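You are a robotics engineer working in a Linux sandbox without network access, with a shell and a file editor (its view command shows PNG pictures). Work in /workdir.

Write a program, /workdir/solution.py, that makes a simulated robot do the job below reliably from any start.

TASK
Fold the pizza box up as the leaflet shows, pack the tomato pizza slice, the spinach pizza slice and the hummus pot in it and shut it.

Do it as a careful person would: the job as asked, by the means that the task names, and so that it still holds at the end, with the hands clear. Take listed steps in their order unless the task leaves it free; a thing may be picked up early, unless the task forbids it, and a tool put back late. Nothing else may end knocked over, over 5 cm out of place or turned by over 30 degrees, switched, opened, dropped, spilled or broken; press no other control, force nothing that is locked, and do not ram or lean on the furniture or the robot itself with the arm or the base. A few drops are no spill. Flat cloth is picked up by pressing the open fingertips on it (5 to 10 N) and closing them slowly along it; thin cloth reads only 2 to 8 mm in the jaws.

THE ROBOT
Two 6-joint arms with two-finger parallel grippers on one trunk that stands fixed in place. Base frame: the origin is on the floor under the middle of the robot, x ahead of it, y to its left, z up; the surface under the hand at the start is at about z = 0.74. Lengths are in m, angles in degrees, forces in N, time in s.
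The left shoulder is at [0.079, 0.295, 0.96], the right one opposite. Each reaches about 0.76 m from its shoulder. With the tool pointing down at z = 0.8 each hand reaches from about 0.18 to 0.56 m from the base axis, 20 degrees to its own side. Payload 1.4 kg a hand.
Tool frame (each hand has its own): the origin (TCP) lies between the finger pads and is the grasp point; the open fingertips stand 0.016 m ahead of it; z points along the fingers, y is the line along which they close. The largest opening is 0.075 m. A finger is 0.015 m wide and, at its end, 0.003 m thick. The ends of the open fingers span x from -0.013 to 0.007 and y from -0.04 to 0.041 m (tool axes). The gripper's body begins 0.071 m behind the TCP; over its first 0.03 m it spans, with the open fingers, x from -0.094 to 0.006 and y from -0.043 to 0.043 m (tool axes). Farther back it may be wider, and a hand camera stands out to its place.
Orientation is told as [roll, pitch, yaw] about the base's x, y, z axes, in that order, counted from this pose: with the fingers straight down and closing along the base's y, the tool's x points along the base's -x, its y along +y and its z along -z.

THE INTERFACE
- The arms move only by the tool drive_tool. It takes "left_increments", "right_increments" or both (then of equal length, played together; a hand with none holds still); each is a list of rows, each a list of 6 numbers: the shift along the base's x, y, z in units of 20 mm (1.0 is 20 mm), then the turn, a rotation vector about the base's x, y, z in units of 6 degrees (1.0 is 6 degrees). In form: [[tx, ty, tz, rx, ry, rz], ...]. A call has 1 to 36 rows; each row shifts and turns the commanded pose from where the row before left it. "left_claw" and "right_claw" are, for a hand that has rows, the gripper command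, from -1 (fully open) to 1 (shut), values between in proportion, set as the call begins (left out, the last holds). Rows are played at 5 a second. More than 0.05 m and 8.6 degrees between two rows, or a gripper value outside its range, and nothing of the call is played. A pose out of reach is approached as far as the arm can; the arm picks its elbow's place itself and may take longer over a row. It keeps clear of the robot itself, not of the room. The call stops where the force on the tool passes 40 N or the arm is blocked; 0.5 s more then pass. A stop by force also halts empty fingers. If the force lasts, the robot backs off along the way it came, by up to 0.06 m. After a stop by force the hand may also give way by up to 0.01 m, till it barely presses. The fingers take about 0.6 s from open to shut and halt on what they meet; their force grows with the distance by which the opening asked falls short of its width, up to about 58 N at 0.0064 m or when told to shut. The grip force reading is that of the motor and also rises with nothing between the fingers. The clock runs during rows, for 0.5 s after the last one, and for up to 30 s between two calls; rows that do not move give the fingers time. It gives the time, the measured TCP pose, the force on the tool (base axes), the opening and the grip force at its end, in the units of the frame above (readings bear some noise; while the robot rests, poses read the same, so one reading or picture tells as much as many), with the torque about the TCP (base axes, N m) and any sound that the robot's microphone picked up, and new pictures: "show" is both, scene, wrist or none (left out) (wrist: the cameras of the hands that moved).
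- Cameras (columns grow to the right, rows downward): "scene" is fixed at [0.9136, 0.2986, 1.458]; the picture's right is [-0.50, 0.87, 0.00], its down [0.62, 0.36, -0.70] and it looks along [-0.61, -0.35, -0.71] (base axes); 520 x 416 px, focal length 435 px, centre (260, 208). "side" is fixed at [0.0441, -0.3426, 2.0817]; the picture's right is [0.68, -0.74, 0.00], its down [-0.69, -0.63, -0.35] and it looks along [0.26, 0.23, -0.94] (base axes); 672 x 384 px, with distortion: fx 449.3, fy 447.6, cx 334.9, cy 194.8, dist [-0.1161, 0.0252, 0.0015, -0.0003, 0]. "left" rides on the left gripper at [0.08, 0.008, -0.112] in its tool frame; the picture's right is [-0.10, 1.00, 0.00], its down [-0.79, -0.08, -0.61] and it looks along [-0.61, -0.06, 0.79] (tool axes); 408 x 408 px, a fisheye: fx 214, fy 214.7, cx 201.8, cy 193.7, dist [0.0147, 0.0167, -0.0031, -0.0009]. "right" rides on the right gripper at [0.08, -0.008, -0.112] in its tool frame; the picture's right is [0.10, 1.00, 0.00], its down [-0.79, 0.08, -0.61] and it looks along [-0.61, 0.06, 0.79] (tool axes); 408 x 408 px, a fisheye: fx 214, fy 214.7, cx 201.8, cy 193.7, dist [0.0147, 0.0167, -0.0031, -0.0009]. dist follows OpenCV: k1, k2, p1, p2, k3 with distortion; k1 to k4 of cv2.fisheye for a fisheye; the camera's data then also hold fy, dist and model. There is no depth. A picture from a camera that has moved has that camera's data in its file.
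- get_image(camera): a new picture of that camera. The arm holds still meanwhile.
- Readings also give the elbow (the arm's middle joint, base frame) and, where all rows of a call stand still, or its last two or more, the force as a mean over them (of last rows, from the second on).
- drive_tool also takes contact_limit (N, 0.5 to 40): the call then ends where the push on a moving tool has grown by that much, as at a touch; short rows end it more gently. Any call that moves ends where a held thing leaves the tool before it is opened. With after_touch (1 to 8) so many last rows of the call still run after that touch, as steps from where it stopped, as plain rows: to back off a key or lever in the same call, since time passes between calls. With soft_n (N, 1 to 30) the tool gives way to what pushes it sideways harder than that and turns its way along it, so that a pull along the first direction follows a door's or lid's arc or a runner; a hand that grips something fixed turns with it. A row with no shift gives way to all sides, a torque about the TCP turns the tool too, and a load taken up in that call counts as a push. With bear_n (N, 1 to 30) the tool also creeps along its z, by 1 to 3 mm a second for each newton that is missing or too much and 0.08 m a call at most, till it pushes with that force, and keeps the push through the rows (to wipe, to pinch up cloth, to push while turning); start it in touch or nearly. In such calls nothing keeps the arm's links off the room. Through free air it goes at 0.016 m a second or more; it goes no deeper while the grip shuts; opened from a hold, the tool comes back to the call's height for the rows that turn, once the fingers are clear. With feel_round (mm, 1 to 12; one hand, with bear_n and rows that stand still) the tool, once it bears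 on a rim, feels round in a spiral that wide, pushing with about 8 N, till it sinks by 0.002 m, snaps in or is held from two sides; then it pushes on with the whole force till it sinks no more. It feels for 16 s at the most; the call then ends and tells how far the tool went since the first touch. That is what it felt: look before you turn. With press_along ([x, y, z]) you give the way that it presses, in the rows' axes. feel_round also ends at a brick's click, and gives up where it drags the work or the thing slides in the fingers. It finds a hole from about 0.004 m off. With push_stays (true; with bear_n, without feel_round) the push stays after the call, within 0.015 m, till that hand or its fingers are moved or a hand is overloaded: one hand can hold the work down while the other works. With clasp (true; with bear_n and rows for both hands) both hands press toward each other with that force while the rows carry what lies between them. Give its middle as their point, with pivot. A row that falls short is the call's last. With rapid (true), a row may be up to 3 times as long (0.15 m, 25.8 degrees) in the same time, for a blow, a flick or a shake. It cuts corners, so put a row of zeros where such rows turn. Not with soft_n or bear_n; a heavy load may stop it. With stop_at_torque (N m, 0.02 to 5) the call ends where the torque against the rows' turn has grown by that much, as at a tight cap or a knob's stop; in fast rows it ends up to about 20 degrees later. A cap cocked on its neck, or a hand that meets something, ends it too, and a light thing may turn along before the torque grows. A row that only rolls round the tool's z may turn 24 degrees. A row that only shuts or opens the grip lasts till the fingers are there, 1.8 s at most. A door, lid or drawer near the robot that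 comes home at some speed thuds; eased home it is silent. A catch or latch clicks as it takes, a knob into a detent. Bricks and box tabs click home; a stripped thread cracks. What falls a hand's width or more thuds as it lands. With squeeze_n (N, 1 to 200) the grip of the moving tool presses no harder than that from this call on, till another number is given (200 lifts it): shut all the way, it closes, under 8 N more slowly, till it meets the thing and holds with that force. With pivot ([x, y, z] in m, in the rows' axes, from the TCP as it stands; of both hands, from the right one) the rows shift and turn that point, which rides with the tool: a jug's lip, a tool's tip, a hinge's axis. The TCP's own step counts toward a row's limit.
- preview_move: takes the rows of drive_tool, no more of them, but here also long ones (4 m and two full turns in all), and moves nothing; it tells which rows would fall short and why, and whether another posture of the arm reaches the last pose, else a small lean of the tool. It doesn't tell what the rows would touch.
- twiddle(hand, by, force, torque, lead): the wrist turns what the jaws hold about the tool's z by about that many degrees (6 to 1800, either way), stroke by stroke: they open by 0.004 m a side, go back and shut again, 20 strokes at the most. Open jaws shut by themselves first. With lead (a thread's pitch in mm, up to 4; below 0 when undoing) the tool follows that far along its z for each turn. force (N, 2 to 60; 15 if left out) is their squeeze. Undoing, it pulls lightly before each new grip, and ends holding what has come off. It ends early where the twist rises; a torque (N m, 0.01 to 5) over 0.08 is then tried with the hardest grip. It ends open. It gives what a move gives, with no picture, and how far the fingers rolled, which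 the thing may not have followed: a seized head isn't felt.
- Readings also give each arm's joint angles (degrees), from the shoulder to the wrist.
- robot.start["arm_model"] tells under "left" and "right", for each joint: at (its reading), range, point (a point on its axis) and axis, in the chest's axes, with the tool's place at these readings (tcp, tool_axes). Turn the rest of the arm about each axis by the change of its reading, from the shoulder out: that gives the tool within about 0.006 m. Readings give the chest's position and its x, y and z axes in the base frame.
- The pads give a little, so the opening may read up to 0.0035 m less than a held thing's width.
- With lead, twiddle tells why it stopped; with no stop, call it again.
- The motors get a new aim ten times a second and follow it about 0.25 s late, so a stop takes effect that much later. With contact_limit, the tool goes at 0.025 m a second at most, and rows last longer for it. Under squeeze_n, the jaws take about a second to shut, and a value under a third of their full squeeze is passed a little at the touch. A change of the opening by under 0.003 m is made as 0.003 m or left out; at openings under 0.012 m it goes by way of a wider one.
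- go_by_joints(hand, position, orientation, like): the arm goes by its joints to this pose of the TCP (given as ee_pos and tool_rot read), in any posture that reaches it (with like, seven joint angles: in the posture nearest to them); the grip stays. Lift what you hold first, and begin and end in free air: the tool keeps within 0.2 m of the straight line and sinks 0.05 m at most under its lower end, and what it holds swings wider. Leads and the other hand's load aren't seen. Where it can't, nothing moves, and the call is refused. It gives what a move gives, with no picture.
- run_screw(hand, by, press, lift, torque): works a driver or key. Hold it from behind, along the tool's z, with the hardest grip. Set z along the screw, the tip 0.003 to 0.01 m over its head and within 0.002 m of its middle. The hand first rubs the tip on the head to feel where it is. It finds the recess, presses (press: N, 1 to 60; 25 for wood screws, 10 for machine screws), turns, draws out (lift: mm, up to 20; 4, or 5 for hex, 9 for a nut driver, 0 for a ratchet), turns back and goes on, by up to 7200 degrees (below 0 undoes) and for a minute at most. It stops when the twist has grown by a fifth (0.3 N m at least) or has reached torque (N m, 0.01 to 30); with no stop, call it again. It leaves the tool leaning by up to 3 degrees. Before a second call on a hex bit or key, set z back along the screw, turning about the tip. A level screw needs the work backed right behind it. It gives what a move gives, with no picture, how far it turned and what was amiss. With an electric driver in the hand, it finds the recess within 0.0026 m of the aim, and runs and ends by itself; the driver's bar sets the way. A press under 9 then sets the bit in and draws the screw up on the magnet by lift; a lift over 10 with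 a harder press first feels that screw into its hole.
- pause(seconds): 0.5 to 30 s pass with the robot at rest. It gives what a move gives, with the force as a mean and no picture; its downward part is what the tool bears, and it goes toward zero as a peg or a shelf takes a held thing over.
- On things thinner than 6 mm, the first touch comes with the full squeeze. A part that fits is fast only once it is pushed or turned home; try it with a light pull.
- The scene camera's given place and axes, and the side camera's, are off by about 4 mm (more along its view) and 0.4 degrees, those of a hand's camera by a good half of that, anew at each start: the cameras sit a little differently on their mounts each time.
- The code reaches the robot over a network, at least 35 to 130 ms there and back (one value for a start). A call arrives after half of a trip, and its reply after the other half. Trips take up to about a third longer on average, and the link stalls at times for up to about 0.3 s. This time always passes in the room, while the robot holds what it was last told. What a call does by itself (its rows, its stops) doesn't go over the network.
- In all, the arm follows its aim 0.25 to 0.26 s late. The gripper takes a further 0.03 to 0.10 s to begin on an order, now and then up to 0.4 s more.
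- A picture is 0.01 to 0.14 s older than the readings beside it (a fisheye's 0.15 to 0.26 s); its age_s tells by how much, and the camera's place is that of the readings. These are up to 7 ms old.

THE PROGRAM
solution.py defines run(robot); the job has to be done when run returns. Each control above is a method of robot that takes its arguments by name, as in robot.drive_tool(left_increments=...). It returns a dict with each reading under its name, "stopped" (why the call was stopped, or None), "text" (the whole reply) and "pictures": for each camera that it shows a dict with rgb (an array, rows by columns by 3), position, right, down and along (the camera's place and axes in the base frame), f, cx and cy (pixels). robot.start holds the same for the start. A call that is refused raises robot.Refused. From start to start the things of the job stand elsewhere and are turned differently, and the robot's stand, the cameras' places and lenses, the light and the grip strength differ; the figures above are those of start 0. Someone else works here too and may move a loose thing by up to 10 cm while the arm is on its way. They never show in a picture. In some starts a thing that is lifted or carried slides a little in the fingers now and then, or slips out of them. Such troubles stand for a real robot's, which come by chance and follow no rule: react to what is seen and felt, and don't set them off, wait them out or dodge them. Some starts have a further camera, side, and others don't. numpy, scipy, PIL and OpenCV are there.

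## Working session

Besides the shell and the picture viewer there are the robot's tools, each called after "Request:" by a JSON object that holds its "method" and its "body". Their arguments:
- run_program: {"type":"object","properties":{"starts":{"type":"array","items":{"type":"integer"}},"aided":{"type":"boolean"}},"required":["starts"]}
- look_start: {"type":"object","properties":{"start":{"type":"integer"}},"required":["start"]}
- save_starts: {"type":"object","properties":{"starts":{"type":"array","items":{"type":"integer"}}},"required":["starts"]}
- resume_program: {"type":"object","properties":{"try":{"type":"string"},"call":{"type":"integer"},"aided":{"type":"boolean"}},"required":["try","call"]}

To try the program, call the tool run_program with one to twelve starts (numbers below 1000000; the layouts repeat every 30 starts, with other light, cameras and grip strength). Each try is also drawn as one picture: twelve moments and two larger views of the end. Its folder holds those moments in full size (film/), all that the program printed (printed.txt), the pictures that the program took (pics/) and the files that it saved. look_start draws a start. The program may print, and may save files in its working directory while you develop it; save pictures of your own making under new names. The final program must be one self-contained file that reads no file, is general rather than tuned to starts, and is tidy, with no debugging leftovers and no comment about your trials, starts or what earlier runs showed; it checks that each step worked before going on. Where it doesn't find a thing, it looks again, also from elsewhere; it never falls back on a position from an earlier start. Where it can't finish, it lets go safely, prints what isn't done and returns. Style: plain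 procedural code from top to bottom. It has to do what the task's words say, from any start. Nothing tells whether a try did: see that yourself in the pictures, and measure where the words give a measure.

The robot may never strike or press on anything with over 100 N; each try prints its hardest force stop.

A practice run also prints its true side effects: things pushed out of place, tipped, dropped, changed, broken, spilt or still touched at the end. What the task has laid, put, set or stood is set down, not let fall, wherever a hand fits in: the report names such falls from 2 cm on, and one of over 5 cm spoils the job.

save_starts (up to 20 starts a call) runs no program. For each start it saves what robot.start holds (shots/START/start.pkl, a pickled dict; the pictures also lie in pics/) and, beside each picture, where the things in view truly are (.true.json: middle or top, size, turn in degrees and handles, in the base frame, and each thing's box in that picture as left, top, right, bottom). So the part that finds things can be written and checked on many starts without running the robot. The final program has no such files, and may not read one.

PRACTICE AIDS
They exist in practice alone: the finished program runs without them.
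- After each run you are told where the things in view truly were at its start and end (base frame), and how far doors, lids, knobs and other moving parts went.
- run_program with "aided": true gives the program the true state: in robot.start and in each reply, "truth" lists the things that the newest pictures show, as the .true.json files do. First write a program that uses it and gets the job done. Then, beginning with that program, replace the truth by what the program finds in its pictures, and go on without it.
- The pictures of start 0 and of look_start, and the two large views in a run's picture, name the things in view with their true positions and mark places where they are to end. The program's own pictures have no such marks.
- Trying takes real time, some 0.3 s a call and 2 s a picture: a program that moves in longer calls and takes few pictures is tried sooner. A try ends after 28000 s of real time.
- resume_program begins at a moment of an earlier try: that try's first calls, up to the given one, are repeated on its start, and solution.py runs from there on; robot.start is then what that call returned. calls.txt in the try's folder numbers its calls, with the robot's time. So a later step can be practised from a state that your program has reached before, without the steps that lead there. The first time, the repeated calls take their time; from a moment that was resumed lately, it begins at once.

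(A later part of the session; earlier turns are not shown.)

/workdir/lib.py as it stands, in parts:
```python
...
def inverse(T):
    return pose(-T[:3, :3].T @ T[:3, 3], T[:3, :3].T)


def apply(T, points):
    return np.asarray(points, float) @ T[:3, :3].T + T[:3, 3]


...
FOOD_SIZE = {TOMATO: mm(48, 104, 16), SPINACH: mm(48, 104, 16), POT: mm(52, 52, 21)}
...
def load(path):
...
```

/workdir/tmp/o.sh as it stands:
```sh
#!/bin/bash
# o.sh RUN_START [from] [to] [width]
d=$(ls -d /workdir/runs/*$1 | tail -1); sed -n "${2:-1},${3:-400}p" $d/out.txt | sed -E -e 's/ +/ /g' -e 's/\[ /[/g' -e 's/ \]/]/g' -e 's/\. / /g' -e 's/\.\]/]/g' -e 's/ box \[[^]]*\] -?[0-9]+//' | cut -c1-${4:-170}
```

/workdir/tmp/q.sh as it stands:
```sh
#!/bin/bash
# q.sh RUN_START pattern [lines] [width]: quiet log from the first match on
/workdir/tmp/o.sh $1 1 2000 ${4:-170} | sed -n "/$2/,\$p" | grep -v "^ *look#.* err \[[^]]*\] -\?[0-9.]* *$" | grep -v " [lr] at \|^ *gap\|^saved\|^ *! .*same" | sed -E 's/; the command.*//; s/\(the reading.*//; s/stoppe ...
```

```bash
cd /workdir; tmp/q.sh 117_start5 "> pack_next" 90 180
```

```text
> pack_next 
 station pack 0.380 -0.025 6 cost 1, here 4
 > carry_box 
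 > fetch tomato pizza slice
 grip 18.2 [263.1 204.9] -65 0
 > pick tomato pizza slice 0
 rise -1.9
 rise -2.1
 touch -0.0 after 1
 > put tomato pizza slice 0
 in hand [0.3 -2.3] 0.71 was -0.4 to [-21 -38]
 touch 4.0 after 1
 t [-20.6 -34.8] 89
> pack_next 
 > fetch spinach pizza slice
 grip 26.8 [407.7 180.9] -18 7
 > pick spinach pizza slice 7
 rise 0.2
 touch -0.2 after 1
 > put spinach pizza slice 7
 look#62 left 0.80err [5 -2] 0.9 OFF {back: 44/39}
 in hand [-3.6 4] 0.7 was -0.4 to [-26 29]
 touch 6.0 after 1
 look#63 left 0.80err [3 -3] 1.0 OFF {back: 45/39, lid: -5/-0, fbe: 90/86}
 t [-20.3 -36.2] 90
 s [-17.5 32.2] 89
 look#64 left 0.82err [4 -5] 1.0 OFF {back: 46/39, lid: -5/-0, fbe: 91/86}
 touch 4.7 after 1
 look#65 left 0.83err [5 -4] 1.1 OFF {nbe: 91/86, back: 46/38, lid: -7/-0, fbe: 90/86}
 t [-20 -35.5] 90
 s [-29.8 27.8] 88
> pack_next 
 > fetch hummus pot
 grip 16.1 [594.8 124] -45 31
 > pick hummus pot 31
 rise 4.6
 rise -0.4
 touch 1.2 after 1
 > put hummus pot 31
 look#66 left 0.79err [9 -3] 0.5 OFF {nbe: 90/86, back: 46/38, lid: -6/-0, fbe: 90/86}
 in hand [-3.3 0.2] 0.59 was 1.1 to [54 16]
 touch 5.9 after 1
 look#67 left 0.78err [6 -3] 0.4 OFF {nbe: 91/86, back: 46/38, lid: -6/-1, fbe: 91/86}
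 t [-22 -36.3] 91
 s [-32.2 27] 91
 h [61.5 12.4] 45
 look#68 left 0.76err [8 -2] 0.3 OFF {back: 45/38, lid: -6/-1}
 touch 5.6 after 1
 touch 5.4 after 1
 look#69 left 0.75err [6 -0] 0.0 {back: 38} OFF {back: 43/38, lid: -5/-1, fbe: 90/86}
 t [-24.7 -36.4] 92
 s [-34.2 26] 90
 h [52.1 16.2] 45
> pack_next 
 > fetch spinach pizza slice
 grip -1.1 [346 -11] -175 35
 > draw_in spinach pizza slice
 touch rating -0.6 ('left', array([-0., -0., 0])) z [0.12, -0.13, -0.98] x [-0.99, 0.03, -0.12]
 rise 12.9
 touch -8.8 after 2
 tip [0.5 12.9 1.5] J3 94
 tip [-0.8 25.1 1.3] J3 97
 tip [-1.2 35.3 1.2] J3 99
 tip [-0.9 47.8 1.2] J3 102
 tip [-0.3 54.1 1.7] J3 103
 dragged [0 53.2 0] tip [342.6 46.8 751.7] true [0.345, 0.026, 0.75]
 rise 0.9
 grip 21.3 [343.3 34] 2 7
 > pick spinach pizza slice 7
 look#70 left 0.70err [8 -13] 2.5 OFF {back: 46/37, lid: -6/-1, fbe: 93/85}
 rise 7.7
 rise -0.9
 touch 40.6 after 1
 > draw_in spinach pizza slice
 touch rating -1.3 ('left', array([-0., -0., 0])) z [0.32, -0.3, -0.9] x [-0.65, 0.62, -0.44]
 food#30 spinac 0.58 err [2 -2] 1
 rise 0.0
 touch -5.8 after 2
 tip [-0.7 13.5 1.4] J3 119
 tip [-1.7 26.4 1.4] J3 121
 tip [-1.9 26.9 0.7] J3 121
 dragged [0 26.6 0] tip [343.7 51.6 753.5] true [0.344, 0.038, 0.75]
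 food#31 spinac 0.57 err [4 -13] 1
 rise 0.0
 grip 11.9 [348.1 24.7] 2 7
 > pick spinach pizza slice 7
 look#71 left 0.57err [12 -24] 3.5 OFF {back: 46/36, lid: -8/-1, fbe: 94/85}
 rise 5.4
 rise -1.1
 touch 40.5 after 1
```

```bash
cd /workdir; cat src/d_see.py | sed -n 1,175p
```

```text
from c_arm import *


# ---------------------------------------------------------------- looking

JOINT_DOUBT = np.array([0.3, 0.5, 0.5, 0.8, 0.8, 0.8])     # degrees by which a joint's offset may change between looks
LOOKOUTS = ((0.28, 0.15, 8, 0), (0.36, 0.33, 20, -10), (0.47, 0.12, 28, -10), (0.36, 0.0, 10, -10), (0.52, 0.0, 35, -25))
CELLS = np.stack(np.meshgrid(np.arange(0.15, 0.8, 0.01), np.arange(0.06, 0.5, 0.01), TABLE + np.arange(0.005, 0.1, 0.015), indexing="ij"), -1)


def view_of(camera, picture, doubt=1.0):
    if camera in HANDS:
        T, J = forward(camera, true_joints(camera))
        J = J * np.repeat([np.pi / 180, 1], 3)[:, None] * JOINT_DOUBT * doubt
        covariance = J @ J.T + np.diag(np.repeat([0.001, 0.1], 3)) ** 2
        view = make_view(picture, T @ world[camera]["mount"], T[:3, 3], covariance, world["near edge"])
        return dict(view, camera=camera, joints=true_joints(camera))
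    T = world["cameras"].get(camera, camera_pose(picture))
    spread = [0.001, 0.06] if camera in world["cameras"] else [0.004, 0.35]
    return dict(make_view(picture, T, T[:3, 3], np.diag(np.repeat(spread, 3)) ** 2, world["near edge"]), camera=camera)


def take_view(camera, doubt=1.0):
    return view_of(camera, world["robot"].get_image(camera=camera)["pictures"][camera], doubt)


def adopt(view):
    """Keep what a fit has shown about a camera's place."""
    if view["camera"] in HANDS:
        correct(view["camera"], view["pose"] @ inverse(world[view["camera"]]["mount"]), view["joints"])
    else:
        world["cameras"].setdefault(view["camera"], view["pose"])


def level(T):
    return pose([*T[:2, 3], TABLE], turn([0, 0, heading(T)]))


def heading(T):
    return np.degrees(np.arctan2(T[1, 0], T[0, 0]))


def expect(name, angle, doubt):
    """Note the angle that a crease should have now, for the next look to check."""
    world["angles"][name], world["doubts"][name], world["play"][name] = float(angle), doubt, 2.0


def track(**angles):
    """Note the angles that the hands hold these creases at, so nearly that the next look only has to adjust them."""
    for name, angle in angles.items():
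        world["angles"][name], world["play"][name] = float(angle), 1.5 if name == "back" else 4.0
        world["doubts"].pop(name, None)


def front_bend():
    """How far the inner wall is turned over against the front wall."""
    return world["angles"]["top"] + world["angles"]["inner"]


def best_angles(views, box, angles, name):
    """Try all angles of a crease that is in doubt; those of the front and back walls go together with the bend above."""
    def rated(tries, index, reach):
        surprise = np.array([sum((one[key] - world["angles"][key]) ** 2 for key in one) for one in tries]) / world["doubts"][name] ** 2
        return scan_angles(views, box, [{**angles, **one} for one in tries], index, reach) - np.minimum(4, surprise / 2)

    def refined(one):
        spread = {**dict.fromkeys(HINGES, 0.1), **dict.fromkeys(one, 6.0)}
        found = fit_box([dict(view) for view in views], box, {**angles, **one}, [1e-4] * 3 + [0.01] * 3, spread, (8, 6, 4, 2))[1]
        return {key: found[key] for key in one}

    behind = [ear for ear in HINGES if ear.endswith(name + " ear")]
    index = EDGES[edges_moved_by([name, *behind]) & ~edges_moved_by({"flap"} & set(world["doubts"]) - {name})]
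    if name not in ("front", "back"):
        ears = [key for key in world["doubts"] if PANELS[key][0] == name and " ear" in key]
        steps = np.arange(-60 if " ear" in name else 0, np.clip(world["angles"][name] + 1.4 * world["doubts"][name], 100, 150), 2.0)
        tries = [{name: angle, **dict.fromkeys(ears, bend)} for bend in (0, -10, -20, -32)[:4 if ears else 1] for angle in steps]
        return tries[np.argmax(np.convolve(np.pad(rated(tries, index, 1.5), 1, "edge"), [1, 2, 1], "valid"))]
    best = []
    for walls in np.arange(0, 108, 3.0).reshape(-1, 4):
        tries = [{"front": wall, "top": bend / 2, "inner": bend / 2} if name == "front" else {"back": wall, "lid": bend / 2}
                 for wall in walls[walls < 97] for bend in np.arange(0, 196, 6.0) if name == "back" or bend < front_bend() + 100]
        best.append(refined(tries[np.argmax(rated(tries, index[::2], 3.0))]))
    return best[np.argmax(rated(best, index, 1.5))]


def fit_state(views, box, shift):
    """The box's pose and angles that fit the views best, and the share of its edges that are found with them."""
    def trial(start):
        copies = [dict(view) for view in views]
        return share_found(copies, *fit_box(copies, start, angles, box_spread, world["play"], (14, 9, 6, 4, 3), sure)[:2], sure)

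    angles, doubts = dict(world["angles"]), world["doubts"]
    box_spread = [shift, shift, 0.0002, 0.1, 0.1, shift * 300]
    sure = EDGES[~edges_moved_by(doubts)]
    if shift > 0.007:
        box = max([box] + [pose(0.016 * way) @ box for way in RING[::4]], key=lambda start: trial(start) + 0.02 * (start is box))
    box, angles, _ = fit_box(views, box, angles, box_spread, world["play"], (14, 9, 6, 4), sure)
    scanned = [name for name in HINGES if name in doubts and name not in ("top", "inner")]
    for name in scanned * min(len(scanned), 2):
        angles.update(best_angles(views, box, angles, name))
    box, angles, _ = fit_box(views, box, angles, box_spread, {**world["play"], **dict.fromkeys(doubts, 6.0)}, (4, 3, 2))
    return box, angles, max(share_found(some, box, angles) for some in (views, [view for view in views if view["camera"] in HANDS]))


def share_found(views, box, angles, index=EDGES):
    found, due = edge_support(views, box, angles, index)
    return found.sum() / (due.sum() + 10)


def registered(view, box):
    """The view with its camera's pose sought afresh, if that rides on a hand, for a box at this place."""
    if view["camera"] not in HANDS:
        return dict(view, pose=view["given"])
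    angles, sure = world["angles"], EDGES[~edges_moved_by(world["doubts"])]
    seen = search_box([dict(view, pose=view["given"])], box, angles, 0.06, 8)
    tries = [dict(view, pose=T @ view["given"]) for T in (np.eye(4), box @ inverse(seen))]
    for one in tries:
        fit_box([one], box, angles, [1e-4] * 3 + [0.01] * 3, world["play"], (14, 9, 6, 4, 3), sure)
    return max(tries, key=lambda one: share_found([one], box, angles, sure))


def look(*cameras, shift=0.002):
    """Take pictures and bring up to date where the box and the hands are; search if the box is not where it was."""
    views = [take_view(camera) for camera in cameras]
    box, angles, share = fit_state(views, world["box"], shift)
    if share < 0.56:
        others = [dict(view, pose=view["given"]) for view in views]
        others += [take_view(camera) for camera in world["cameras"] if camera not in cameras]
        found = search_box(others, world["box"], world["angles"], 0.14, 30)
        again = fit_state(others, found, 0.01)
        if min(share_found([view], *again[:2]) for view in others[:len(views)]) < 0.5:
            others = [registered(view, again[0]) for view in others]
            again = fit_state(others, again[0], 0.005)
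        if again[2] > share:
            views, (box, angles, share) = others, again
    world["share"] = share
    if share < 0.4:
        raise Halted("the box was not seen")
    moved = np.linalg.norm(box[:2, 3] - world["box"][:2, 3])
    world.update(box=level(box), angles=angles, doubts={})
    for view in views:
        adopt(view)
    if moved > 0.03 + shift:
        raise Halted("the box has been moved")
    return views


def calibrate_mount(hand, reply):
    """Measure a hand camera's place from a picture of its open fingers, and keep the clearest result."""
    arm, picture = world[hand], reply["pictures"][hand]
    given = inverse(read_pose(reply, hand)) @ camera_pose(picture)
    mount, share = fit_mount(picture, given, 1 if hand == "right" else -1)
    if share > arm.get("mount share", -1):
        arm["mount"], arm["mount share"] = mount if share > 0.5 else given, share


def over_table(x, y, z, tilt=0, yaw=0):
    return pose([x, y, z], turn([0, 0, yaw]) @ facing(tilt=tilt))


def find_blank():
    """Find the flat blank with all cameras, and with it where each camera truly is. Gives the views."""
    for x, y, enough in ((0.29, 0.0, 0.6), (0.25, 0.12, 0.55), (0.33, -0.06, 0.5)):
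        move("right", over_table(x, -0.27 - y / 2, 0.98, 10), jaws=WIDEST, step=0.035)
        move("left", over_table(x, 0.16 + y, 0.98, 10), jaws=WIDEST, step=0.035)
        world["cameras"] = {}
        views = [take_view(camera) for camera in world["robot"].start["pictures"] if camera not in HANDS]
        find_near_edge(views)
        box = search_box(views, pose([0.44, -0.12, TABLE]), world["angles"], 0.28, 180)
        x, y = np.clip(box[:2, 3], (0.36, -0.14), (0.45, 0))
        move("right", over_table(x - 0.08, y - 0.19, 0.95, 10), step=0.035)
        move("left", over_table(x - 0.08, y + 0.08, 0.95, 10), step=0.035)
        for hand in HANDS:
            reply = dict(world["reply"], **world["robot"].get_image(camera=hand))
            calibrate_mount(hand, reply)
```

```bash
cd /workdir; cat src/dev.py
```

```text
# ================================================================ development only
import pickle, builtins, time, traceback, functools, copy, sys
np.set_printoptions(suppress=True, linewidth=200, precision=1)
TRUE = {'pizza box right side': 'near side', 'pizza box left side': 'far side', 'pizza box right front ear': 'near front ear',
        'pizza box left front ear': 'far front ear', 'pizza box right back ear': 'near back ear', 'pizza box left back ear': 'far back ear',
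        'pizza box front wall': 'front', 'pizza box wall top': 'top', 'pizza box inner wall': 'inner', 'pizza box back wall': 'back',
        'pizza box lid': 'lid', 'pizza box lid flap': 'flap', 'pizza box right lid wing': 'near wing', 'pizza box left lid wing': 'far wing'}
DEV = {'angles': {}, 'things': {}, 'log': [], 'base': 0, 'shown': {}, 'out': None, 'peek': 0, 'depth': 0}


def print(*a, **k):
    builtins.print(' ' * DEV['depth'] + ' '.join(str(x) for x in a).replace('np.float64', ''), file=DEV['out'] or sys.stdout, flush=True)


def abbr(k):
    return ''.join(w[0] for w in k.split()) if ' ' in k else k


def take_truth(reply):
    for t in reply.get('truth', []):
        if t['name'] in TRUE:
            DEV['angles'][TRUE[t['name']]] = t['now']
        else:
            DEV['things'][t['name']] = t


def true_box():
    b = DEV['things'].get('pizza box')
    return None if b is None else pose([*b['centre'][:2], 0.74], turn([0, 0, b['yaw'] - 180]))


class Spy:
    def __init__(self, robot):
        self.robot, self.start, self.Refused = robot, robot.start, robot.Refused

    def __getattr__(self, name):
        def call(**k):
            before = world.get('reply')
            reply = getattr(self.robot, name)(**k)
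            take_truth(reply)
            if name == 'drive_tool':
                for h in HANDS:
                    if h + '_increments' in k:
                        rows = np.array(k[h + '_increments'])
                        gap = pose_error(world[h]['command'], read_pose(before, h))
                        q = np.array(before[h + '_joint angles'])[JOINTS]
                        rec = dict(call=ncall(), hand=h, gap=gap[:3] * 1000, turn=np.degrees(gap[3:]), lead=solve(h, world[h]['command'], q)[0] - q, rows=rows,
                                   went=pose_error(read_pose(reply, h), read_pose(before, h)), stopped=reply.get('stopped'), force=reply[h + '_force'], push=world[h]['push'].copy(),
                                   line=[f'{f.name}:{f.lineno}' for f in traceback.extract_stack()[-7:-1] if f.name not in ('g', 'play', 'follow')], dt=reply['t'] - before['t'])
                        DEV.setdefault('drive', []).append(rec)
                        if reply.get('stopped'):
                            print('gap', rec['gap'], 'turn', rec['turn'], 'lead', rec['lead'], 'steps', (np.linalg.norm(rows[:, :3], axis=1) * 20).round(0), rec['line'][-2:])
            if reply.get('stopped'):
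                print('STOPPED', reply['stopped'][:90])
            for l in reply.get('text', '').split('\n'):
                if 'reach' in l or 'itself' in l or 'clear' in l or l.startswith('heard'):
                    print('NOTE', l[:170])
            return reply
        return call


def ncall():
    return DEV['base'] + DEV['robot']._n - 1


def changes():
    out = {}
    for k, v in DEV['angles'].items():
        if abs(v - DEV['shown'].get(k, 0)) > 1.9:
            DEV['shown'][k] = v
            out[abbr(k)] = round(v)
    return str(out).replace("'", '') if out else ''


def slim(view):
    return {k: copy.copy(v) for k, v in view.items() if k not in ('light', 'free', 'shade', 'brown')}


def fat(v):
    return dict(v, **make_view(v['picture'], v['pose'], v['centre'], v['covariance'], v.get('table', world.get('near edge', 0))))


def box_error():
    B = true_box()
    if B is None:
        return ''
    E = inverse(B) @ world['box']
    t = DEV['things']['pizza box']
    return f"box {t['centre'][:2]} {(t['yaw']) % 360 - 180:.0f} err {(E[:2, 3] * 1000).round(0)} {heading(E):.1f}" + (f" tilt {t['tilt']}" if t['tilt'] > 1 else '')


_look = look


def look(*cameras, **k):
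    before = {h: true_pose(h) for h in HANDS}
    prior = dict(box=world['box'], angles=dict(world['angles']), doubts=dict(world['doubts']), play=dict(world['play']), cameras=dict(world['cameras']))
    DEV['given'] = []
    try:
        views = _look(*cameras, **k)
    except Halted as e:
        print(f"look#{len(DEV['log'])} {','.join(cameras)} {world['share']:.2f} {e}")
        DEV['log'].append(dict(views=DEV['given'][:len(cameras)], given=DEV['given'], prior=prior, box=world['box'], angles=dict(world['angles']), true_box=true_box(),
                               true_angles=dict(DEV['angles']), things=copy.deepcopy(DEV['things']), call=ncall(), kw=k))
        raise
    off = {abbr(n): f"{world['angles'][n]:.0f}/{v:.0f}" for n, v in DEV['angles'].items() if abs(world['angles'][n] - v) > 4 and n not in ('top', 'inner')}
    bend = DEV['angles'].get('top', 0) + DEV['angles'].get('inner', 0)
    if DEV['angles'] and abs(bend - front_bend()) > 4:
        off['bend'] = f"{front_bend():.0f}/{bend:.0f}"
    corr = ' '.join(str((pose_error(true_pose(h), before[h])[:3] * 1000).round(0)) for h in cameras if h in HANDS)
    seen = changes() if DEV['angles'] else str({abbr(n): round(v) for n, v in world['angles'].items() if abs(v - prior['angles'][n]) > 2 or n in prior['doubts']}).replace("'", '')
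    print(f"look#{len(DEV['log'])} {','.join(cameras)} {world['share']:.2f} corr {corr} {box_error()} {seen}", 'OFF ' + str(off).replace("'", '') if off else '')
    DEV['log'].append(dict(views=[slim(v) for v in views], given=DEV['given'], prior=prior, box=world['box'], angles=dict(world['angles']), true_box=true_box(),
                           true_angles=dict(DEV['angles']), things=copy.deepcopy(DEV['things']), call=ncall(), kw=k))
    return views


_choose = choose_station


def choose_station(stage, things):
    B, cost = _choose(stage, things)
    if B is not world['box']:
        print(f"station {stage} {B[0, 3]:.3f} {B[1, 3]:.3f} {heading(B):.0f} cost {cost:.0f}, here {station_cost(stage, world['box'], things, np.inf):.0f}")
    return B, cost


_take_view = take_view


def take_view(camera, *a, **k):
    view = _take_view(camera, *a, **k)
    DEV.setdefault('given', []).append(slim(view))
    return view


_find_food = find_food


def find_food(name, views, near=None, reach=0.34):
    keep = []
    global search_food
    plain = search_food
    def spy(*a):
        keep.append(plain(*a)); return keep[-1]
    search_food = spy
    try:
        ok = _find_food(name, views) if near is None else _find_food(name, views, near, reach)
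    finally:
        search_food = plain
    T, score = keep[-1]
    t = DEV['things'].get(name)
    err = '' if t is None else f"err {((T[:2, 3] - t['centre'][:2]) * 1000).round(0)}" + ('' if name == POT else f" {(heading(T) - t['yaw'] + 180) % 360 - 180:.0f}")
    if not ok or score < 0.65 or near is None or t and name != POT and abs((heading(T) - t['yaw'] + 180) % 360 - 180) > 90:
        print(f"food#{len(DEV.setdefault('food', []))} {name[:6]} {score:.2f} {'' if ok else 'MISSED'} {err}")
    DEV.setdefault('food', []).append(dict(name=name, views=[slim(v) for v in views], near=near, T=T, score=score, true=copy.deepcopy(t), box=world['box']))
    return ok


def food_truth():
    B = true_box()
    out = []
    for n in FOOD_SIZE:
        t = DEV['things'].get(n)
        if t:
            p = apply(inverse(B), t['centre']) * 1000
            out.append(f"{n[0]} {p.round(0)} {(t['yaw'] - heading(B)) % 180:.0f}" + (f" tilt {t['tilt']}" if t['tilt'] else ''))
    return ' | '.join(out)


def peek(hand, tag='', at=TIP):
    if DEV['peek']:
        world['robot'].get_image(camera='scene' if DEV['peek'] > 1 else hand)
    r = world['reply']
    B = true_box()
    if B is not None and np.linalg.norm(B[:2, 3] - DEV.get('was', B)[:2, 3]) > 0.0025 or B is not None and 'was' not in DEV:
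        tag = f"(box {(B[:2, 3] * 1000).round(0)} {heading(B):.0f}) " + tag
        DEV['was'] = B
    print(f"{tag} {hand[0]} at {where(hand, at).round(1)} F {(world[hand]['push'][:3] @ world['box'][:3, :3]).round(1)} w {opening(hand):.1f}/{r[hand + '_grasp_force']:.0f} {changes()}")


def save(name):
    state = {k: v for k, v in world.items() if k != 'robot'}
    pickle.dump(dict(world=state, call=ncall(), angles=DEV['angles'], things=DEV['things']), open(name + '.pkl', 'wb'))
    print('saved', name, 'at call', ncall(), 't', world['reply']['t'])


def load(path):
    import glob
    robot = world['robot']
    found = [pickle.load(open(p, 'rb')) for p in glob.glob('/workdir/runs/' + path + '.pkl')]
    s = min(found, key=lambda s: sum(np.abs(np.array(s['world']['reply'][h + '_ee_pos']) - robot.start[h + '_ee_pos']).sum() for h in HANDS))
    world.update(s['world'])
    for h in HANDS:
        world[h].setdefault('adrift', False)
    world.setdefault('packed', {})
    world.setdefault('attempts', [])
    world.update(robot=robot, reply=robot.start)
    DEV.update(base=s['call'], angles=s['angles'], things=s['things'], shown=dict(s['angles']))


def traced(f, keep):
    @functools.wraps(f)
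    def g(*a, **k):
        args = ' '.join(str(x) for x in a if isinstance(x, (str, int)))
        print('>', f.__name__, args)
        DEV['depth'] += 1
        try:
            result = f(*a, **k)
        except Exception as e:
            print('!', type(e).__name__, e)
            raise
        finally:
            DEV['depth'] -= 1
        if keep:
            n = DEV['count'] = DEV.get('count', 0) + 1
            save(f'{n:02d}_' + (f.__name__ + '_' + args).strip('_').replace(' ', '_'))
        return result
    return g


for _n in 'survey raise_near_side raise_far_side fold_ears fold_front raise_lid_parts stand_back pack_next shut_lid'.split():
    if _n in globals():
        globals()[_n] = traced(globals()[_n], True)
for _n in 'clear_hands carry_box slide_blank first_lift press_down sweep twist_ear scoop prebend roll seat raise_back fetch lower_lid tuck pick put draw_in lay_aside'.split():
    if _n in globals():
        globals()[_n] = traced(globals()[_n], False)


def dev_run(robot):
    DEV.update(out=open('out.txt', 'w'), robot=robot)
    t0 = time.time()
    take_truth(robot.start)
    start_arms(Spy(robot))
    try:
        script()
    except BaseException:
        print(traceback.format_exc()[-1500:])
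    finally:
        print(f'end: call {ncall()} t {world["reply"]["t"]} real {time.time() - t0:.0f} s cpu {time.process_time():.0f} s')
        pickle.dump(DEV['log'], open('log.pkl', 'wb'))
        pickle.dump(DEV.get('food', []), open('food.pkl', 'wb'))
        pickle.dump(DEV.get('drive', []), open('drive.pkl', 'wb'))
```

```bash
cd /workdir; cat > tmp/placed.py <<'EOF'
import sys, glob, pickle, re
sys.path.insert(0, '/workdir')
from lib import *
import builtins
P = builtins.print
for d in sorted(sum((glob.glob('/workdir/runs/' + p) for p in sys.argv[1:]), [])):
    try:
        log = pickle.load(open(d + '/log.pkl', 'rb'))
    except Exception:
        continue
    lines = open(d + '/out.txt').read().split('\n')
    put = None
    for i, l in enumerate(lines):
        m = re.match(r' *> put (\w+) .* (\d+)$', l)
        if m:
            put = dict(name=[n for n in FOOD_SIZE if n.startswith(m[1])][0], tilt=int(m[2]), n=0); 
        m = re.match(r' *in hand \[ *(\S+) +(\S+) *\] (\S+) was (\S+) to \[ *(\S+) +(\S+) *\]', l)
        if m and put:
            put.update(inh=(float(m[1]), float(m[2])), score=float(m[3]), was=float(m[4]), to=np.array([float(m[5]), float(m[6])]))
        m = re.match(r' *(\(box.*\) )?set (\S+) l at \[ *(\S+) +(\S+) +(\S+) *\]', l)
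        if m and put:
            put['high'] = float(m[2]); put['at'] = [float(m[k]) for k in (3, 4, 5)]
            k = next((re.match(r' *look#(\d+) left (\S+)', x) for x in lines[i + 1:i + 4] if 'look#' in x), None)
            if k and put['high'] < 11:
                L = log[int(k[1])]
                t = L['things'][put['name']]
                true = apply(inverse(L['true_box']), t['centre'])[:2] * 1000
                est = next((re.match(r' *%s \[ *(\S+) +(\S+) *\]' % put['name'][0], x) for x in lines[i + 1:i + 9] if re.match(r' *%s \[' % put['name'][0], x)), None)
                est = np.array([float(est[1]), float(est[2])]) if est else np.array([np.nan] * 2)
                used = put['inh'][0] if put['score'] > 0.45 and abs(put['inh'][1]) < 5 else put['was']
                P(f"{d.split('/')[-1]:12s} {put['name'][0]} #{put['n']} tilt {put['tilt']:2d} err {(true - put['to']).round(0)} pickest {put['was']:5.1f} hand {put['inh'][0]:5.1f} {put['inh'][1]:4.1f} ({put['score']}) high {put['high']:4.1f} review err {(est - true).round(1)} share {k[2]}")
                put['n'] += 1
EOF
python3 tmp/placed.py '117_start*' '114_start*' | sort -k2,2 -k5,5n | cut -c1-150
```

```text
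114_start0   h #0 tilt 23 err [2. 2.] pickest  -1.0 hand   4.2  0.0 (0.7) high  2.5 review err [ 1.9 -2.7] share 0.88
114_start1   h #0 tilt 23 err [-3.  1.] pickest   6.6 hand   2.5 -0.3 (1.0) high  2.0 review err [-0.2 -1.6] share 0.91
114_start7   h #0 tilt 23 err [-2. -3.] pickest  -2.2 hand  -1.3 -1.0 (0.85) high  0.4 review err [1.3 0.8] share 0.92
117_start9   h #0 tilt 23 err [-3.  0.] pickest   1.0 hand  -0.9 -0.7 (0.81) high  1.9 review err [-2.2 -3.6] share 0.91
114_start7   h #0 tilt 27 err [1. 1.] pickest  -1.6 hand   1.9 -0.3 (0.51) high  2.6 review err [1.7 0.4] share 0.93
114_start2   h #0 tilt 31 err [ 2. -1.] pickest  -1.0 hand  -5.5  0.2 (0.54) high  2.1 review err [-0.8 -2.3] share 0.89
114_start6   h #0 tilt 31 err [ 2. -2.] pickest  -0.8 hand  -3.9  0.7 (0.54) high  1.2 review err [0.8 2.4] share 0.90
117_start4   h #0 tilt 31 err [-2. -1.] pickest   3.3 hand  -4.3  8.2 (0.61) high  3.7 review err [ 2.4 -0.5] share 0.87
117_start5   h #0 tilt 31 err [  5. -10.] pickest   1.1 hand  -3.3  0.2 (0.59) high  5.9 review err [2.8 6.5] share 0.78
117_start5   h #1 tilt 31 err [-4. -6.] pickest   1.1 hand  -3.3  0.2 (0.59) high  5.4 review err [2.1 6.5] share 0.75
117_start8   h #0 tilt 31 err [ 4. -9.] pickest   1.3 hand  -1.5  0.8 (0.62) high  5.7 review err [3.4 6.3] share 0.82
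114_start0   s #0 tilt  7 err [1. 4.] pickest   3.4 hand   3.6  2.2 (0.85) high  1.6 review err [ 2.  -0.6] share 0.89
114_start1   s #0 tilt  7 err [0. 1.] pickest  -3.4 hand  -0.4  2.3 (0.84) high  2.7 review err [-0.2 -0.8] share 0.89
114_start3   s #0 tilt  7 err [ 2. -1.] pickest   1.1 hand   1.3  3.0 (0.82) high  4.5 review err [-0.7  0.5] share 0.89
117_start4   s #0 tilt  7 err [ 5. -3.] pickest  -2.9 hand  -3.4  1.2 (0.87) high  3.2 review err [0.  0.4] share 0.89
117_start4   s #1 tilt  7 err [0. 1.] pickest  -2.9 hand  -3.4  1.2 (0.87) high  2.6 review err [-0.2 -0.4] share 0.88
117_start5   s #0 tilt  7 err [ 6. -2.] pickest  -0.4 hand  -3.6  4.0 (0.7) high  6.0 review err [2.2 5.4] share 0.80
117_start5   s #1 tilt  7 err [-1. -7.] pickest  -0.4 hand  -3.6  4.0 (0.7) high  4.7 review err [-2.7  5.3] share 0.83
117_start8   s #0 tilt 14 err [ 3. -7.] pickest  -3.6 hand  -2.9  2.0 (0.85) high  6.3 review err [-0.3  4.4] share 0.83
117_start9   s #0 tilt 21 err [ 5. -7.] pickest  -4.2 hand  -1.5  0.8 (0.83) high  5.8 review err [-1.3  4.3] share 0.82
114_start6   s #0 tilt 28 err [ 7. -2.] pickest   0.1 hand  -9.4  2.3 (0.66) high  0.9 review err [-1.   1.1] share 0.91
114_start2   s #0 tilt 35 err [14. -3.] pickest  -0.9 hand  -7.1 -8.9 (0.11) high  1.1 review err [-8.8 -0.9] share 0.90
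114_start7   s #0 tilt 35 err [22. -3.] pickest  -4.6 hand -10.7  3.3 (0.18) high  6.7 review err [0.3 3.7] share 0.88
114_start7   s #1 tilt 35 err [ 2. -4.] pickest  -4.6 hand -10.7  3.3 (0.18) high  5.5 review err [-0.3  3.5] share 0.87
114_start0   t #0 tilt  0 err [-7.  1.] pickest   1.0 hand  18.5  1.5 (0.66) high  8.1 review err [ 1.  -0.2] share 0.89
114_start1   t #0 tilt  0 err [-3. -2.] pickest  -1.4 hand   0.8 -1.5 (0.74) high -0.8 review err [1.1 0.6] share 0.91
114_start3   t #0 tilt  0 err [-9. -4.] pickest   0.9 hand  21.9  3.0 (0.55) high  6.2 review err [2.2 4. ] share 0.73
114_start3   t #1 tilt  0 err [ 15. 173.] pickest   0.9 hand  21.9  3.0 (0.55) high  9.6 review err [nan nan] share 0.84
117_start5   t #0 tilt  0 err [ 0. -3.] pickest  -0.4 hand   0.3 -2.3 (0.71) high  4.0 review err [0.1 6.6] share 0.76
114_start3   t #0 tilt  7 err [-1.  2.] pickest   0.0 hand   0.3  2.3 (0.7) high  1.7 review err [0.6 0.7] share 0.87
114_start2   t #0 tilt 14 err [-0.  4.] pickest  -3.9 hand  -1.6  3.0 (0.67) high  2.2 review err [-0.6  0.1] share 0.90
114_start6   t #0 tilt 14 err [3. 0.] pickest  -2.3 hand  -0.8 -2.2 (0.75) high  1.3 review err [-0.4  6.7] share 0.78
114_start7   t #0 tilt 14 err [8. 0.] pickest  -7.2 hand  -2.6  5.5 (0.62) high  4.0 review err [-0.6 -0.1] share 0.93
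114_start7   t #1 tilt 14 err [0. 2.] pickest  -7.2 hand  -2.6  5.5 (0.62) high  1.8 review err [-1.3  0.2] share 0.94
117_start8   t #0 tilt 14 err [ 2. -3.] pickest  -1.3 hand   1.7  3.0 (0.62) high  5.8 review err [0.7 6.9] share 0.81
117_start9   t #0 tilt 14 err [ 2. -4.] pickest  -2.9 hand  -1.9  3.0 (0.6) high  6.2 review err [0.8 4.2] share 0.82
114_start2   t #0 tilt 28 err [15. -2.] pickest  -1.9 hand   2.1 -2.7 (0.25) high  5.7 review err [1.6 5. ] share 0.81
117_start4   t #0 tilt 35 err [ 4. -5.] pickest  -3.1 hand  -4.8 -0.1 (0.39) high  4.8 review err [-0.3  0.3] share 0.88
114_start16  h #0 tilt 23 err [-1. -1.] pickest  -1.3 hand  -2.2 -0.1 (0.75) high  0.8 review err [1.7 1.2] share 0.87
117_start10  h #0 tilt 23 err [-2. -0.] pickest   0.2 hand  -6.0 -0.4 (0.79) high  1.9 review err [0.8 1.9] share 0.87
117_start13  h #0 tilt 23 err [ 1. -2.] pickest  -1.1 hand  -0.7 -0.5 (0.71) high  1.1 review err [-1.1 -1.3] share 0.89
117_start14  h #0 tilt 23 err [ 9. -2.] pickest  -3.0 hand -13.5  1.7 (0.8) high  2.8 review err [ 2.9 -1.3] share 0.88
117_start14  h #1 tilt 23 err [-1.  0.] pickest  -3.0 hand -13.5  1.7 (0.8) high  2.2 review err [ 2.9 -1.6] share 0.88
117_start15  h #0 tilt 23 err [ 1. -1.] pickest   1.8 hand   0.2  0.1 (0.63) high  2.3 review err [2.5 1.5] share 0.92
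117_start21  h #0 tilt 23 err [ 5. -7.] pickest  -1.2 hand  -1.1 -1.1 (0.76) high  6.0 review err [3.3 7.5] share 0.82
117_start21  h #1 tilt 23 err [-2. -7.] pickest  -1.2 hand  -1.1 -1.1 (0.76) high  5.8 review err [4.  7.3] share 0.81
114_start20  h #0 tilt 27 err [ 4. -0.] pickest  -3.0 hand  -8.1  6.6 (0.6) high  2.4 review err [1.6 0.5] share 0.87
114_start16  h #0 tilt 31 err [  7. -12.] pickest  -2.0 hand   3.8  0.5 (0.45) high  6.6 review err [2.8 8.4] share 0.81
114_start18  h #0 tilt 31 err [ 5. -4.] pickest   3.4 hand   9.7 -0.1 (0.76) high  5.3 review err [4.2 6.6] share 0.75
114_start18  h #1 tilt 31 err [-5. -4.] pickest   3.4 hand   9.7 -0.1 (0.76) high  4.9 review err [3.5 7.3] share 0.77
114_start19  h #0 tilt 31 err [ 5. -7.] pickest  -0.4 hand  -1.2  0.9 (0.48) high  5.7 review err [1.4 4.7] share 0.81
114_start23  h #0 tilt 31 err [-3.  0.] pickest  -0.6 hand  -0.1  0.0 (0.49) high  2.5 review err [1.3 1.3] share 0.91
117_start12  h #0 tilt 31 err [ 6. -9.] pickest  -1.9 hand  -4.2  1.6 (0.49) high  6.3 review err [5.2 8.4] share 0.81
117_start12  h #1 tilt 31 err [-1. -6.] pickest  -1.9 hand  -4.2  1.6 (0.49) high  6.3 review err [3.  8.5] share 0.82
117_start17  h #0 tilt 31 err [4. 2.] pickest  -1.2 hand -10.1 -0.8 (0.91) high  1.2 review err [ 1.6 -0.5] share 0.90
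117_start17  h #1 tilt 31 err [-1.  4.] pickest  -1.2 hand -10.1 -0.8 (0.91) high  1.4 review err [ 1. -1.] share 0.90
114_start23  s #0 tilt  0 err [2. 1.] pickest  -2.1 hand  -1.1  1.5 (0.84) high -0.4 review err [ 1.3 -1.7] share 0.92
117_start15  s #0 tilt  0 err [-1.  0.] pickest  -0.1 hand   0.9  1.5 (0.87) high  0.9 review err [-1.5  0.3] share 0.91
114_start16  s #0 tilt  7 err [ 2. -6.] pickest   1.3 hand   0.8  2.3 (0.89) high  5.1 review err [-0.6  6.5] share 0.82
117_start13  s #0 tilt  7 err [ 2. -1.] pickest   0.1 hand  -0.4  2.2 (0.93) high -0.0 review err [-1.4 -1.4] share 0.88
117_start14  s #0 tilt  7 err [ 2. -3.] pickest   0.3 hand   0.5 -0.2 (0.91) high  2.0 review err [-0.4 -1.6] share 0.88
117_start21  s #0 tilt  7 err [-1. -5.] pickest  -1.2 hand   1.3  3.0 (0.87) high  4.4 review err [0.8 5.1] share 0.79
114_start19  s #0 tilt 14 err [12. -0.] pickest   2.3 hand   5.1  3.3 (0.73) high  4.1 review err [-11.    0.3] share 0.91
114_start20  s #0 tilt 14 err [ 4. -0.] pickest  -0.2 hand   0.0  2.9 (0.82) high  2.6 review err [-2.2 -1.1] share 0.87
117_start12  s #0 tilt 14 err [ 7. -6.] pickest  -4.2 hand  -7.5  3.5 (0.78) high  9.4 review err [-0.1  4.1] share 0.83
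117_start12  s #1 tilt 14 err [ 2. -7.] pickest  -4.2 hand  -7.5  3.5 (0.78) high  6.2 review err [0.2 4.9] share 0.81
117_start17  s #0 tilt 14 err [1. 0.] pickest   3.7 hand   3.2  0.5 (0.87) high  1.6 review err [-0.4 -0.4] share 0.89
117_start10  s #0 tilt 21 err [ 2. -1.] pickest  -5.3 hand   2.0  3.0 (0.65) high  2.4 review err [-2.3 -0.6] share 0.86
117_start11  s #0 tilt 28 err [13. -3.] pickest  -5.2 hand  -2.4  0.7 (0.62) high  3.0 review err [-0.1  3.7] share 0.85
114_start18  s #0 tilt 35 err [ 4. -7.] pickest  -6.5 hand  -1.5  3.0 (0.79) high  1.0 review err [-2.3  5.1] share 0.80
114_start18  t #0 tilt  0 err [-7. -3.] pickest  -0.7 hand  18.3  3.0 (0.63) high  5.2 review err [0.5 6.5] share 0.76
114_start16  t #0 tilt  7 err [ 1. -4.] pickest  -5.0 hand  -0.7 -3.0 (0.66) high  5.5 review err [-0.3  5.1] share 0.81
114_start19  t #0 tilt  7 err [ 3. -5.] pickest  -0.4 hand  -0.4 -2.2 (0.71) high  2.8 review err [-0.2  5.7] share 0.80
114_start20  t #0 tilt  7 err [1. 1.] pickest  -1.7 hand   1.5 -2.3 (0.66) high  0.5 review err [-0.7 -1.1] share 0.87
114_start23  t #0 tilt  7 err [ 3. -1.] pickest  -0.0 hand   0.9  3.7 (0.58) high  1.5 review err [ 0.3 -0. ] share 0.92
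117_start11  t #0 tilt  7 err [ 2. -1.] pickest  -4.3 hand  -4.1  3.0 (0.71) high  1.9 review err [ 0.9 -0.2] share 0.89
117_start12  t #0 tilt  7 err [ 4. -3.] pickest  -4.7 hand  -2.1 -3.0 (0.65) high  7.5 review err [0.3 6.4] share 0.79
117_start13  t #0 tilt  7 err [-3. -1.] pickest  -2.2 hand   0.5 -2.2 (0.67) high -0.4 review err [0.8 0.2] share 0.89
117_start17  t #0 tilt  7 err [1. 2.] pickest   0.1 hand   0.6  2.3 (0.84) high  0.5 review err [ 1.3 -0.5] share 0.90
117_start14  t #0 tilt 14 err [ 3. -4.] pickest  -3.8 hand  -5.3 -3.5 (0.62) high  9.0 review err [1.7 5.2] share 0.79
117_start21  t #0 tilt 14 err [ 1. -7.] pickest  -0.7 hand  -2.0  3.5 (0.57) high  4.2 review err [1.8 5.8] share 0.77
117_start15  t #0 tilt 21 err [ 9. -3.] pickest  -1.0 hand  -8.1  4.6 (0.58) high  4.4 review err [ 0.7 -0.2] share 0.92
117_start10  t #0 tilt 28 err [ 6. -5.] pickest  -4.4 hand -12.5 -2.4 (0.31) high  5.2 review err [1.1 5.2] share 0.79
```

```bash
cd /workdir; cat tmp/refit.py; cat tmp/show.py | head -40; python3 tmp/show.py 117_start5 63 61
```

```text
"""refit.py RUN k ... : redo logged looks with the present code"""
import sys; sys.path.insert(0,'/workdir'); sys.path.insert(0,'/workdir/tmp')
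from lib import *
import lib, show
def redo(l, edit=None):
    p=l['prior']; world.update(box=p['box'],angles=dict(p['angles']),doubts=dict(p['doubts']),play=dict(p['play']),cameras=p['cameras'])
    if edit: edit()
    n=len(l['views']); views=[fat(v) for v in l['given'][:n]]
    t=time.time(); box,angles,share=lib.fit_state(views,world['box'],l['kw'].get('shift',.002))
    E=inverse(l['true_box'])@box
    off={abbr(k):f"{angles[k]:.0f}/{v:.0f}" for k,v in l['true_angles'].items() if abs(angles[k]-v)>3 and k not in('top','inner')}
    print(f"{share:.2f} err {(E[:2,3]*1000).round(0)} {heading(E):.1f} {off} {time.time()-t:.1f}s")
    return views,box,angles
if __name__=='__main__':
    ims=[]
    for a in sys.argv[1:]:
        if '_' in a: L=pickle.load(open(f'/workdir/runs/{a}/log.pkl','rb')); continue
        views,box,angles=redo(L[int(a)]); ims+=[show.draw(v,box,angles) for v in views]
    show.sheet(ims)
"""show.py RUN k1 k2 ... : pictures of logged looks with the fitted (green) and true (red) edges"""
import sys; sys.path.insert(0,'/workdir')
from lib import *
from PIL import Image
def draw(v, box, angles, true=None, scale=2):
    im=cv2.resize(v['picture']['rgb'],None,fx=scale,fy=scale,interpolation=cv2.INTER_CUBIC).copy()
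    for A,col in ((true,(255,0,0)),(angles,(0,255,0))):
        if A is None: continue
        _,_,px,_,_,bare=visible_edges(dict({'table':0},**v),placed_panels(box,A),EDGES)
        for p in px: cv2.circle(im,tuple(((p+.5)*scale-.5).round().astype(int).tolist()),1,col,-1)
    return im
def sheet(ims, cols=3, size=420):
    W=Image.new('RGB',(size*min(cols,len(ims)),size*((len(ims)+cols-1)//cols)))
    for k,i in enumerate(ims):
        i=Image.fromarray(i); i.thumbnail((size,size),Image.LANCZOS); W.paste(i,(size*(k%cols),size*(k//cols)))
    W.save('/workdir/tmp/m.png')
if __name__=='__main__':
    ims=[]
    for a in sys.argv[1:]:
        if '_' in a: L=pickle.load(open(f'/workdir/runs/{a}/log.pkl','rb')); continue
        l=L[int(a)]
        for v in l['views']: ims.append(draw(v,l['box'],l['angles'],{**l['angles'],**l['true_angles']}))
    sheet(ims)
```

```bash
cd /workdir; grep -n "^def " src/b_track.py; sed -n '/^def fit_box/,/^def search_box/p' src/b_track.py
```

```text
6:def edge_samples(step=0.005):
23:def panel_bounds():
34:def chain(name):
44:def edges_moved_by(names):
48:def placed_panels(box, angles):
52:def panel_hits(panels, eye, points):
62:def dot(a, b):
66:def edges_from(eye, panels, index):
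89:def visible_edges(view, panels, index):
106:def make_view(picture, camera, centre, covariance, table):
123:def edge_strength(view, pixel, normal, bare, reach):
136:def edge_support(views, box, angles, index=EDGES, reach=1.0):
150:def match_edges(view, panels, index, reach):
168:def pixel_slopes(picture, back, point, normal):
174:def fit_box(views, box, angles, box_spread, angle_spread, reaches, index=EDGES):
213:def scan_angles(views, box, tries, index, reach):
219:def seen_at(view, image, points):
223:def best_places(score, T, reach, step, spins, count=1):
236:def search_box(views, box, angles, reach, spin):
263:def fit_mount(picture, mount, mirror):
295:def ramp(value, low, high):
299:def slice_scorer(view, name, gap):
322:def glare_scorer(view, name, gap):
340:def pot_scorer(view, name, gap):
361:def near_pot_scorer(view, name, gap):
379:def fit_lid(view, T):
400:def rise_of(view, name, T):
408:def search_food(views, name, T, reach, spin):
def fit_box(views, box, angles, box_spread, angle_spread, reaches, index=EDGES):
    """Adjust the box's pose, its fold angles and the cameras' poses till the card's edges match the pictures."""
    size = 6 + len(HINGES)
    prior = np.zeros((size + 6 * len(views),) * 2)
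    prior[:size, :size] = np.diag(np.r_[box_spread, [angle_spread[name] for name in HINGES]] ** -2.0)
    for k, view in enumerate(views):
        prior[size + 6 * k:size + 6 * k + 6, size + 6 * k:size + 6 * k + 6] = np.linalg.inv(view["covariance"])
    strayed = [view["pose"] @ inverse(view["given"]) for view in views]
    moved = np.r_[np.zeros(size), *(np.r_[apply(T, view["centre"]) - view["centre"], turn_vector(T[:3, :3])] for T, view in zip(strayed, views))]
    angles = dict(angles)
    for reach in reaches:
        matches = [match_edges(view, placed_panels(box, angles), index, reach) for view in views]
        for _ in range(3):
            panels = placed_panels(box, angles)
            information, pull = prior.copy(), prior @ moved
            for k, (view, (seen, local, found, normal, weight)) in enumerate(zip(views, matches)):
                point = np.einsum("nij,nj->ni", panels[EDGE_PANEL[seen], :3, :3], local) + panels[EDGE_PANEL[seen], :3, 3]
                pixel, slope = pixel_slopes(view["picture"], inverse(view["pose"]), point, normal)
                J = np.zeros((len(seen), len(prior)))
                J[:, :3], J[:, 3:6] = slope, np.radians(np.cross(point - box[:3, 3], slope))
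                moment = np.cross(point, slope)
                for j, name in enumerate(HINGES):
                    axis, crease = panels[j + 1, :3, :3] @ PANELS[name][2], apply(panels[j + 1], PANELS[name][1])
                    J[:, 6 + j] = np.radians(moment @ axis + slope @ np.cross(crease, axis)) * MOVED_BY[EDGE_PANEL[seen], j]
                J[:, size + 6 * k:size + 6 * k + 6] = -np.c_[slope, np.radians(np.cross(point - view["centre"], slope))]
                error = dot(pixel - found, normal)[:, 0]
                weight = 0.3 * weight / (max(0.6, reach / 5) ** 2 + error ** 2)
                information += J.T @ (J * weight[:, None])
                pull += J.T @ (weight * error)
            step = -np.linalg.solve(information, pull)
            moved += step
            box = pose(step[:3]) @ about(box[:3, 3], step[3:6]) @ box
            for j, name in enumerate(HINGES):
                angles[name] += step[6 + j]
            for view, d in zip(views, step[size:].reshape(-1, 6)):
                view["pose"] = pose(d[:3]) @ about(view["centre"], d[3:]) @ view["pose"]
    return box, angles, np.sqrt(np.diag(np.linalg.inv(information)))


def scan_angles(views, box, tries, index, reach):
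    """How well the pictures bear out each of these sets of angles."""
    supports = [edge_support(views, box, angles, index, reach) for angles in tries]
    return np.array([found.sum() - 0.45 * due.sum() for found, due in supports])


def seen_at(view, image, points):
    return sample(image, project(view["picture"], apply(inverse(view["pose"]), points)))


def best_places(score, T, reach, step, spins, count=1):
    """Try a pose shifted over a square grid and turned about its z; score(places, axes) rates the tries."""
    shifts = np.arange(-np.round(reach / step), np.round(reach / step) + 1) * step
    places = apply(T, np.stack(np.meshgrid(shifts, shifts, [0.0]), -1).reshape(-1, 3))
    axes = [T[:3, :3] @ turn([0, 0, spin]) for spin in spins]
    scores, found = np.array([score(places[:, None], R) for R in axes]), []
    for _ in range(count):
        j, k = np.unravel_index(scores.argmax(), scores.shape)
        found.append((scores[j, k], pose(places[k], axes[j])))
        scores[max(0, j - 2):j + 3, np.linalg.norm(places - places[k], axis=1) < 2.5 * step] = -np.inf
    return found


def search_box(views, box, angles, reach, spin):
```

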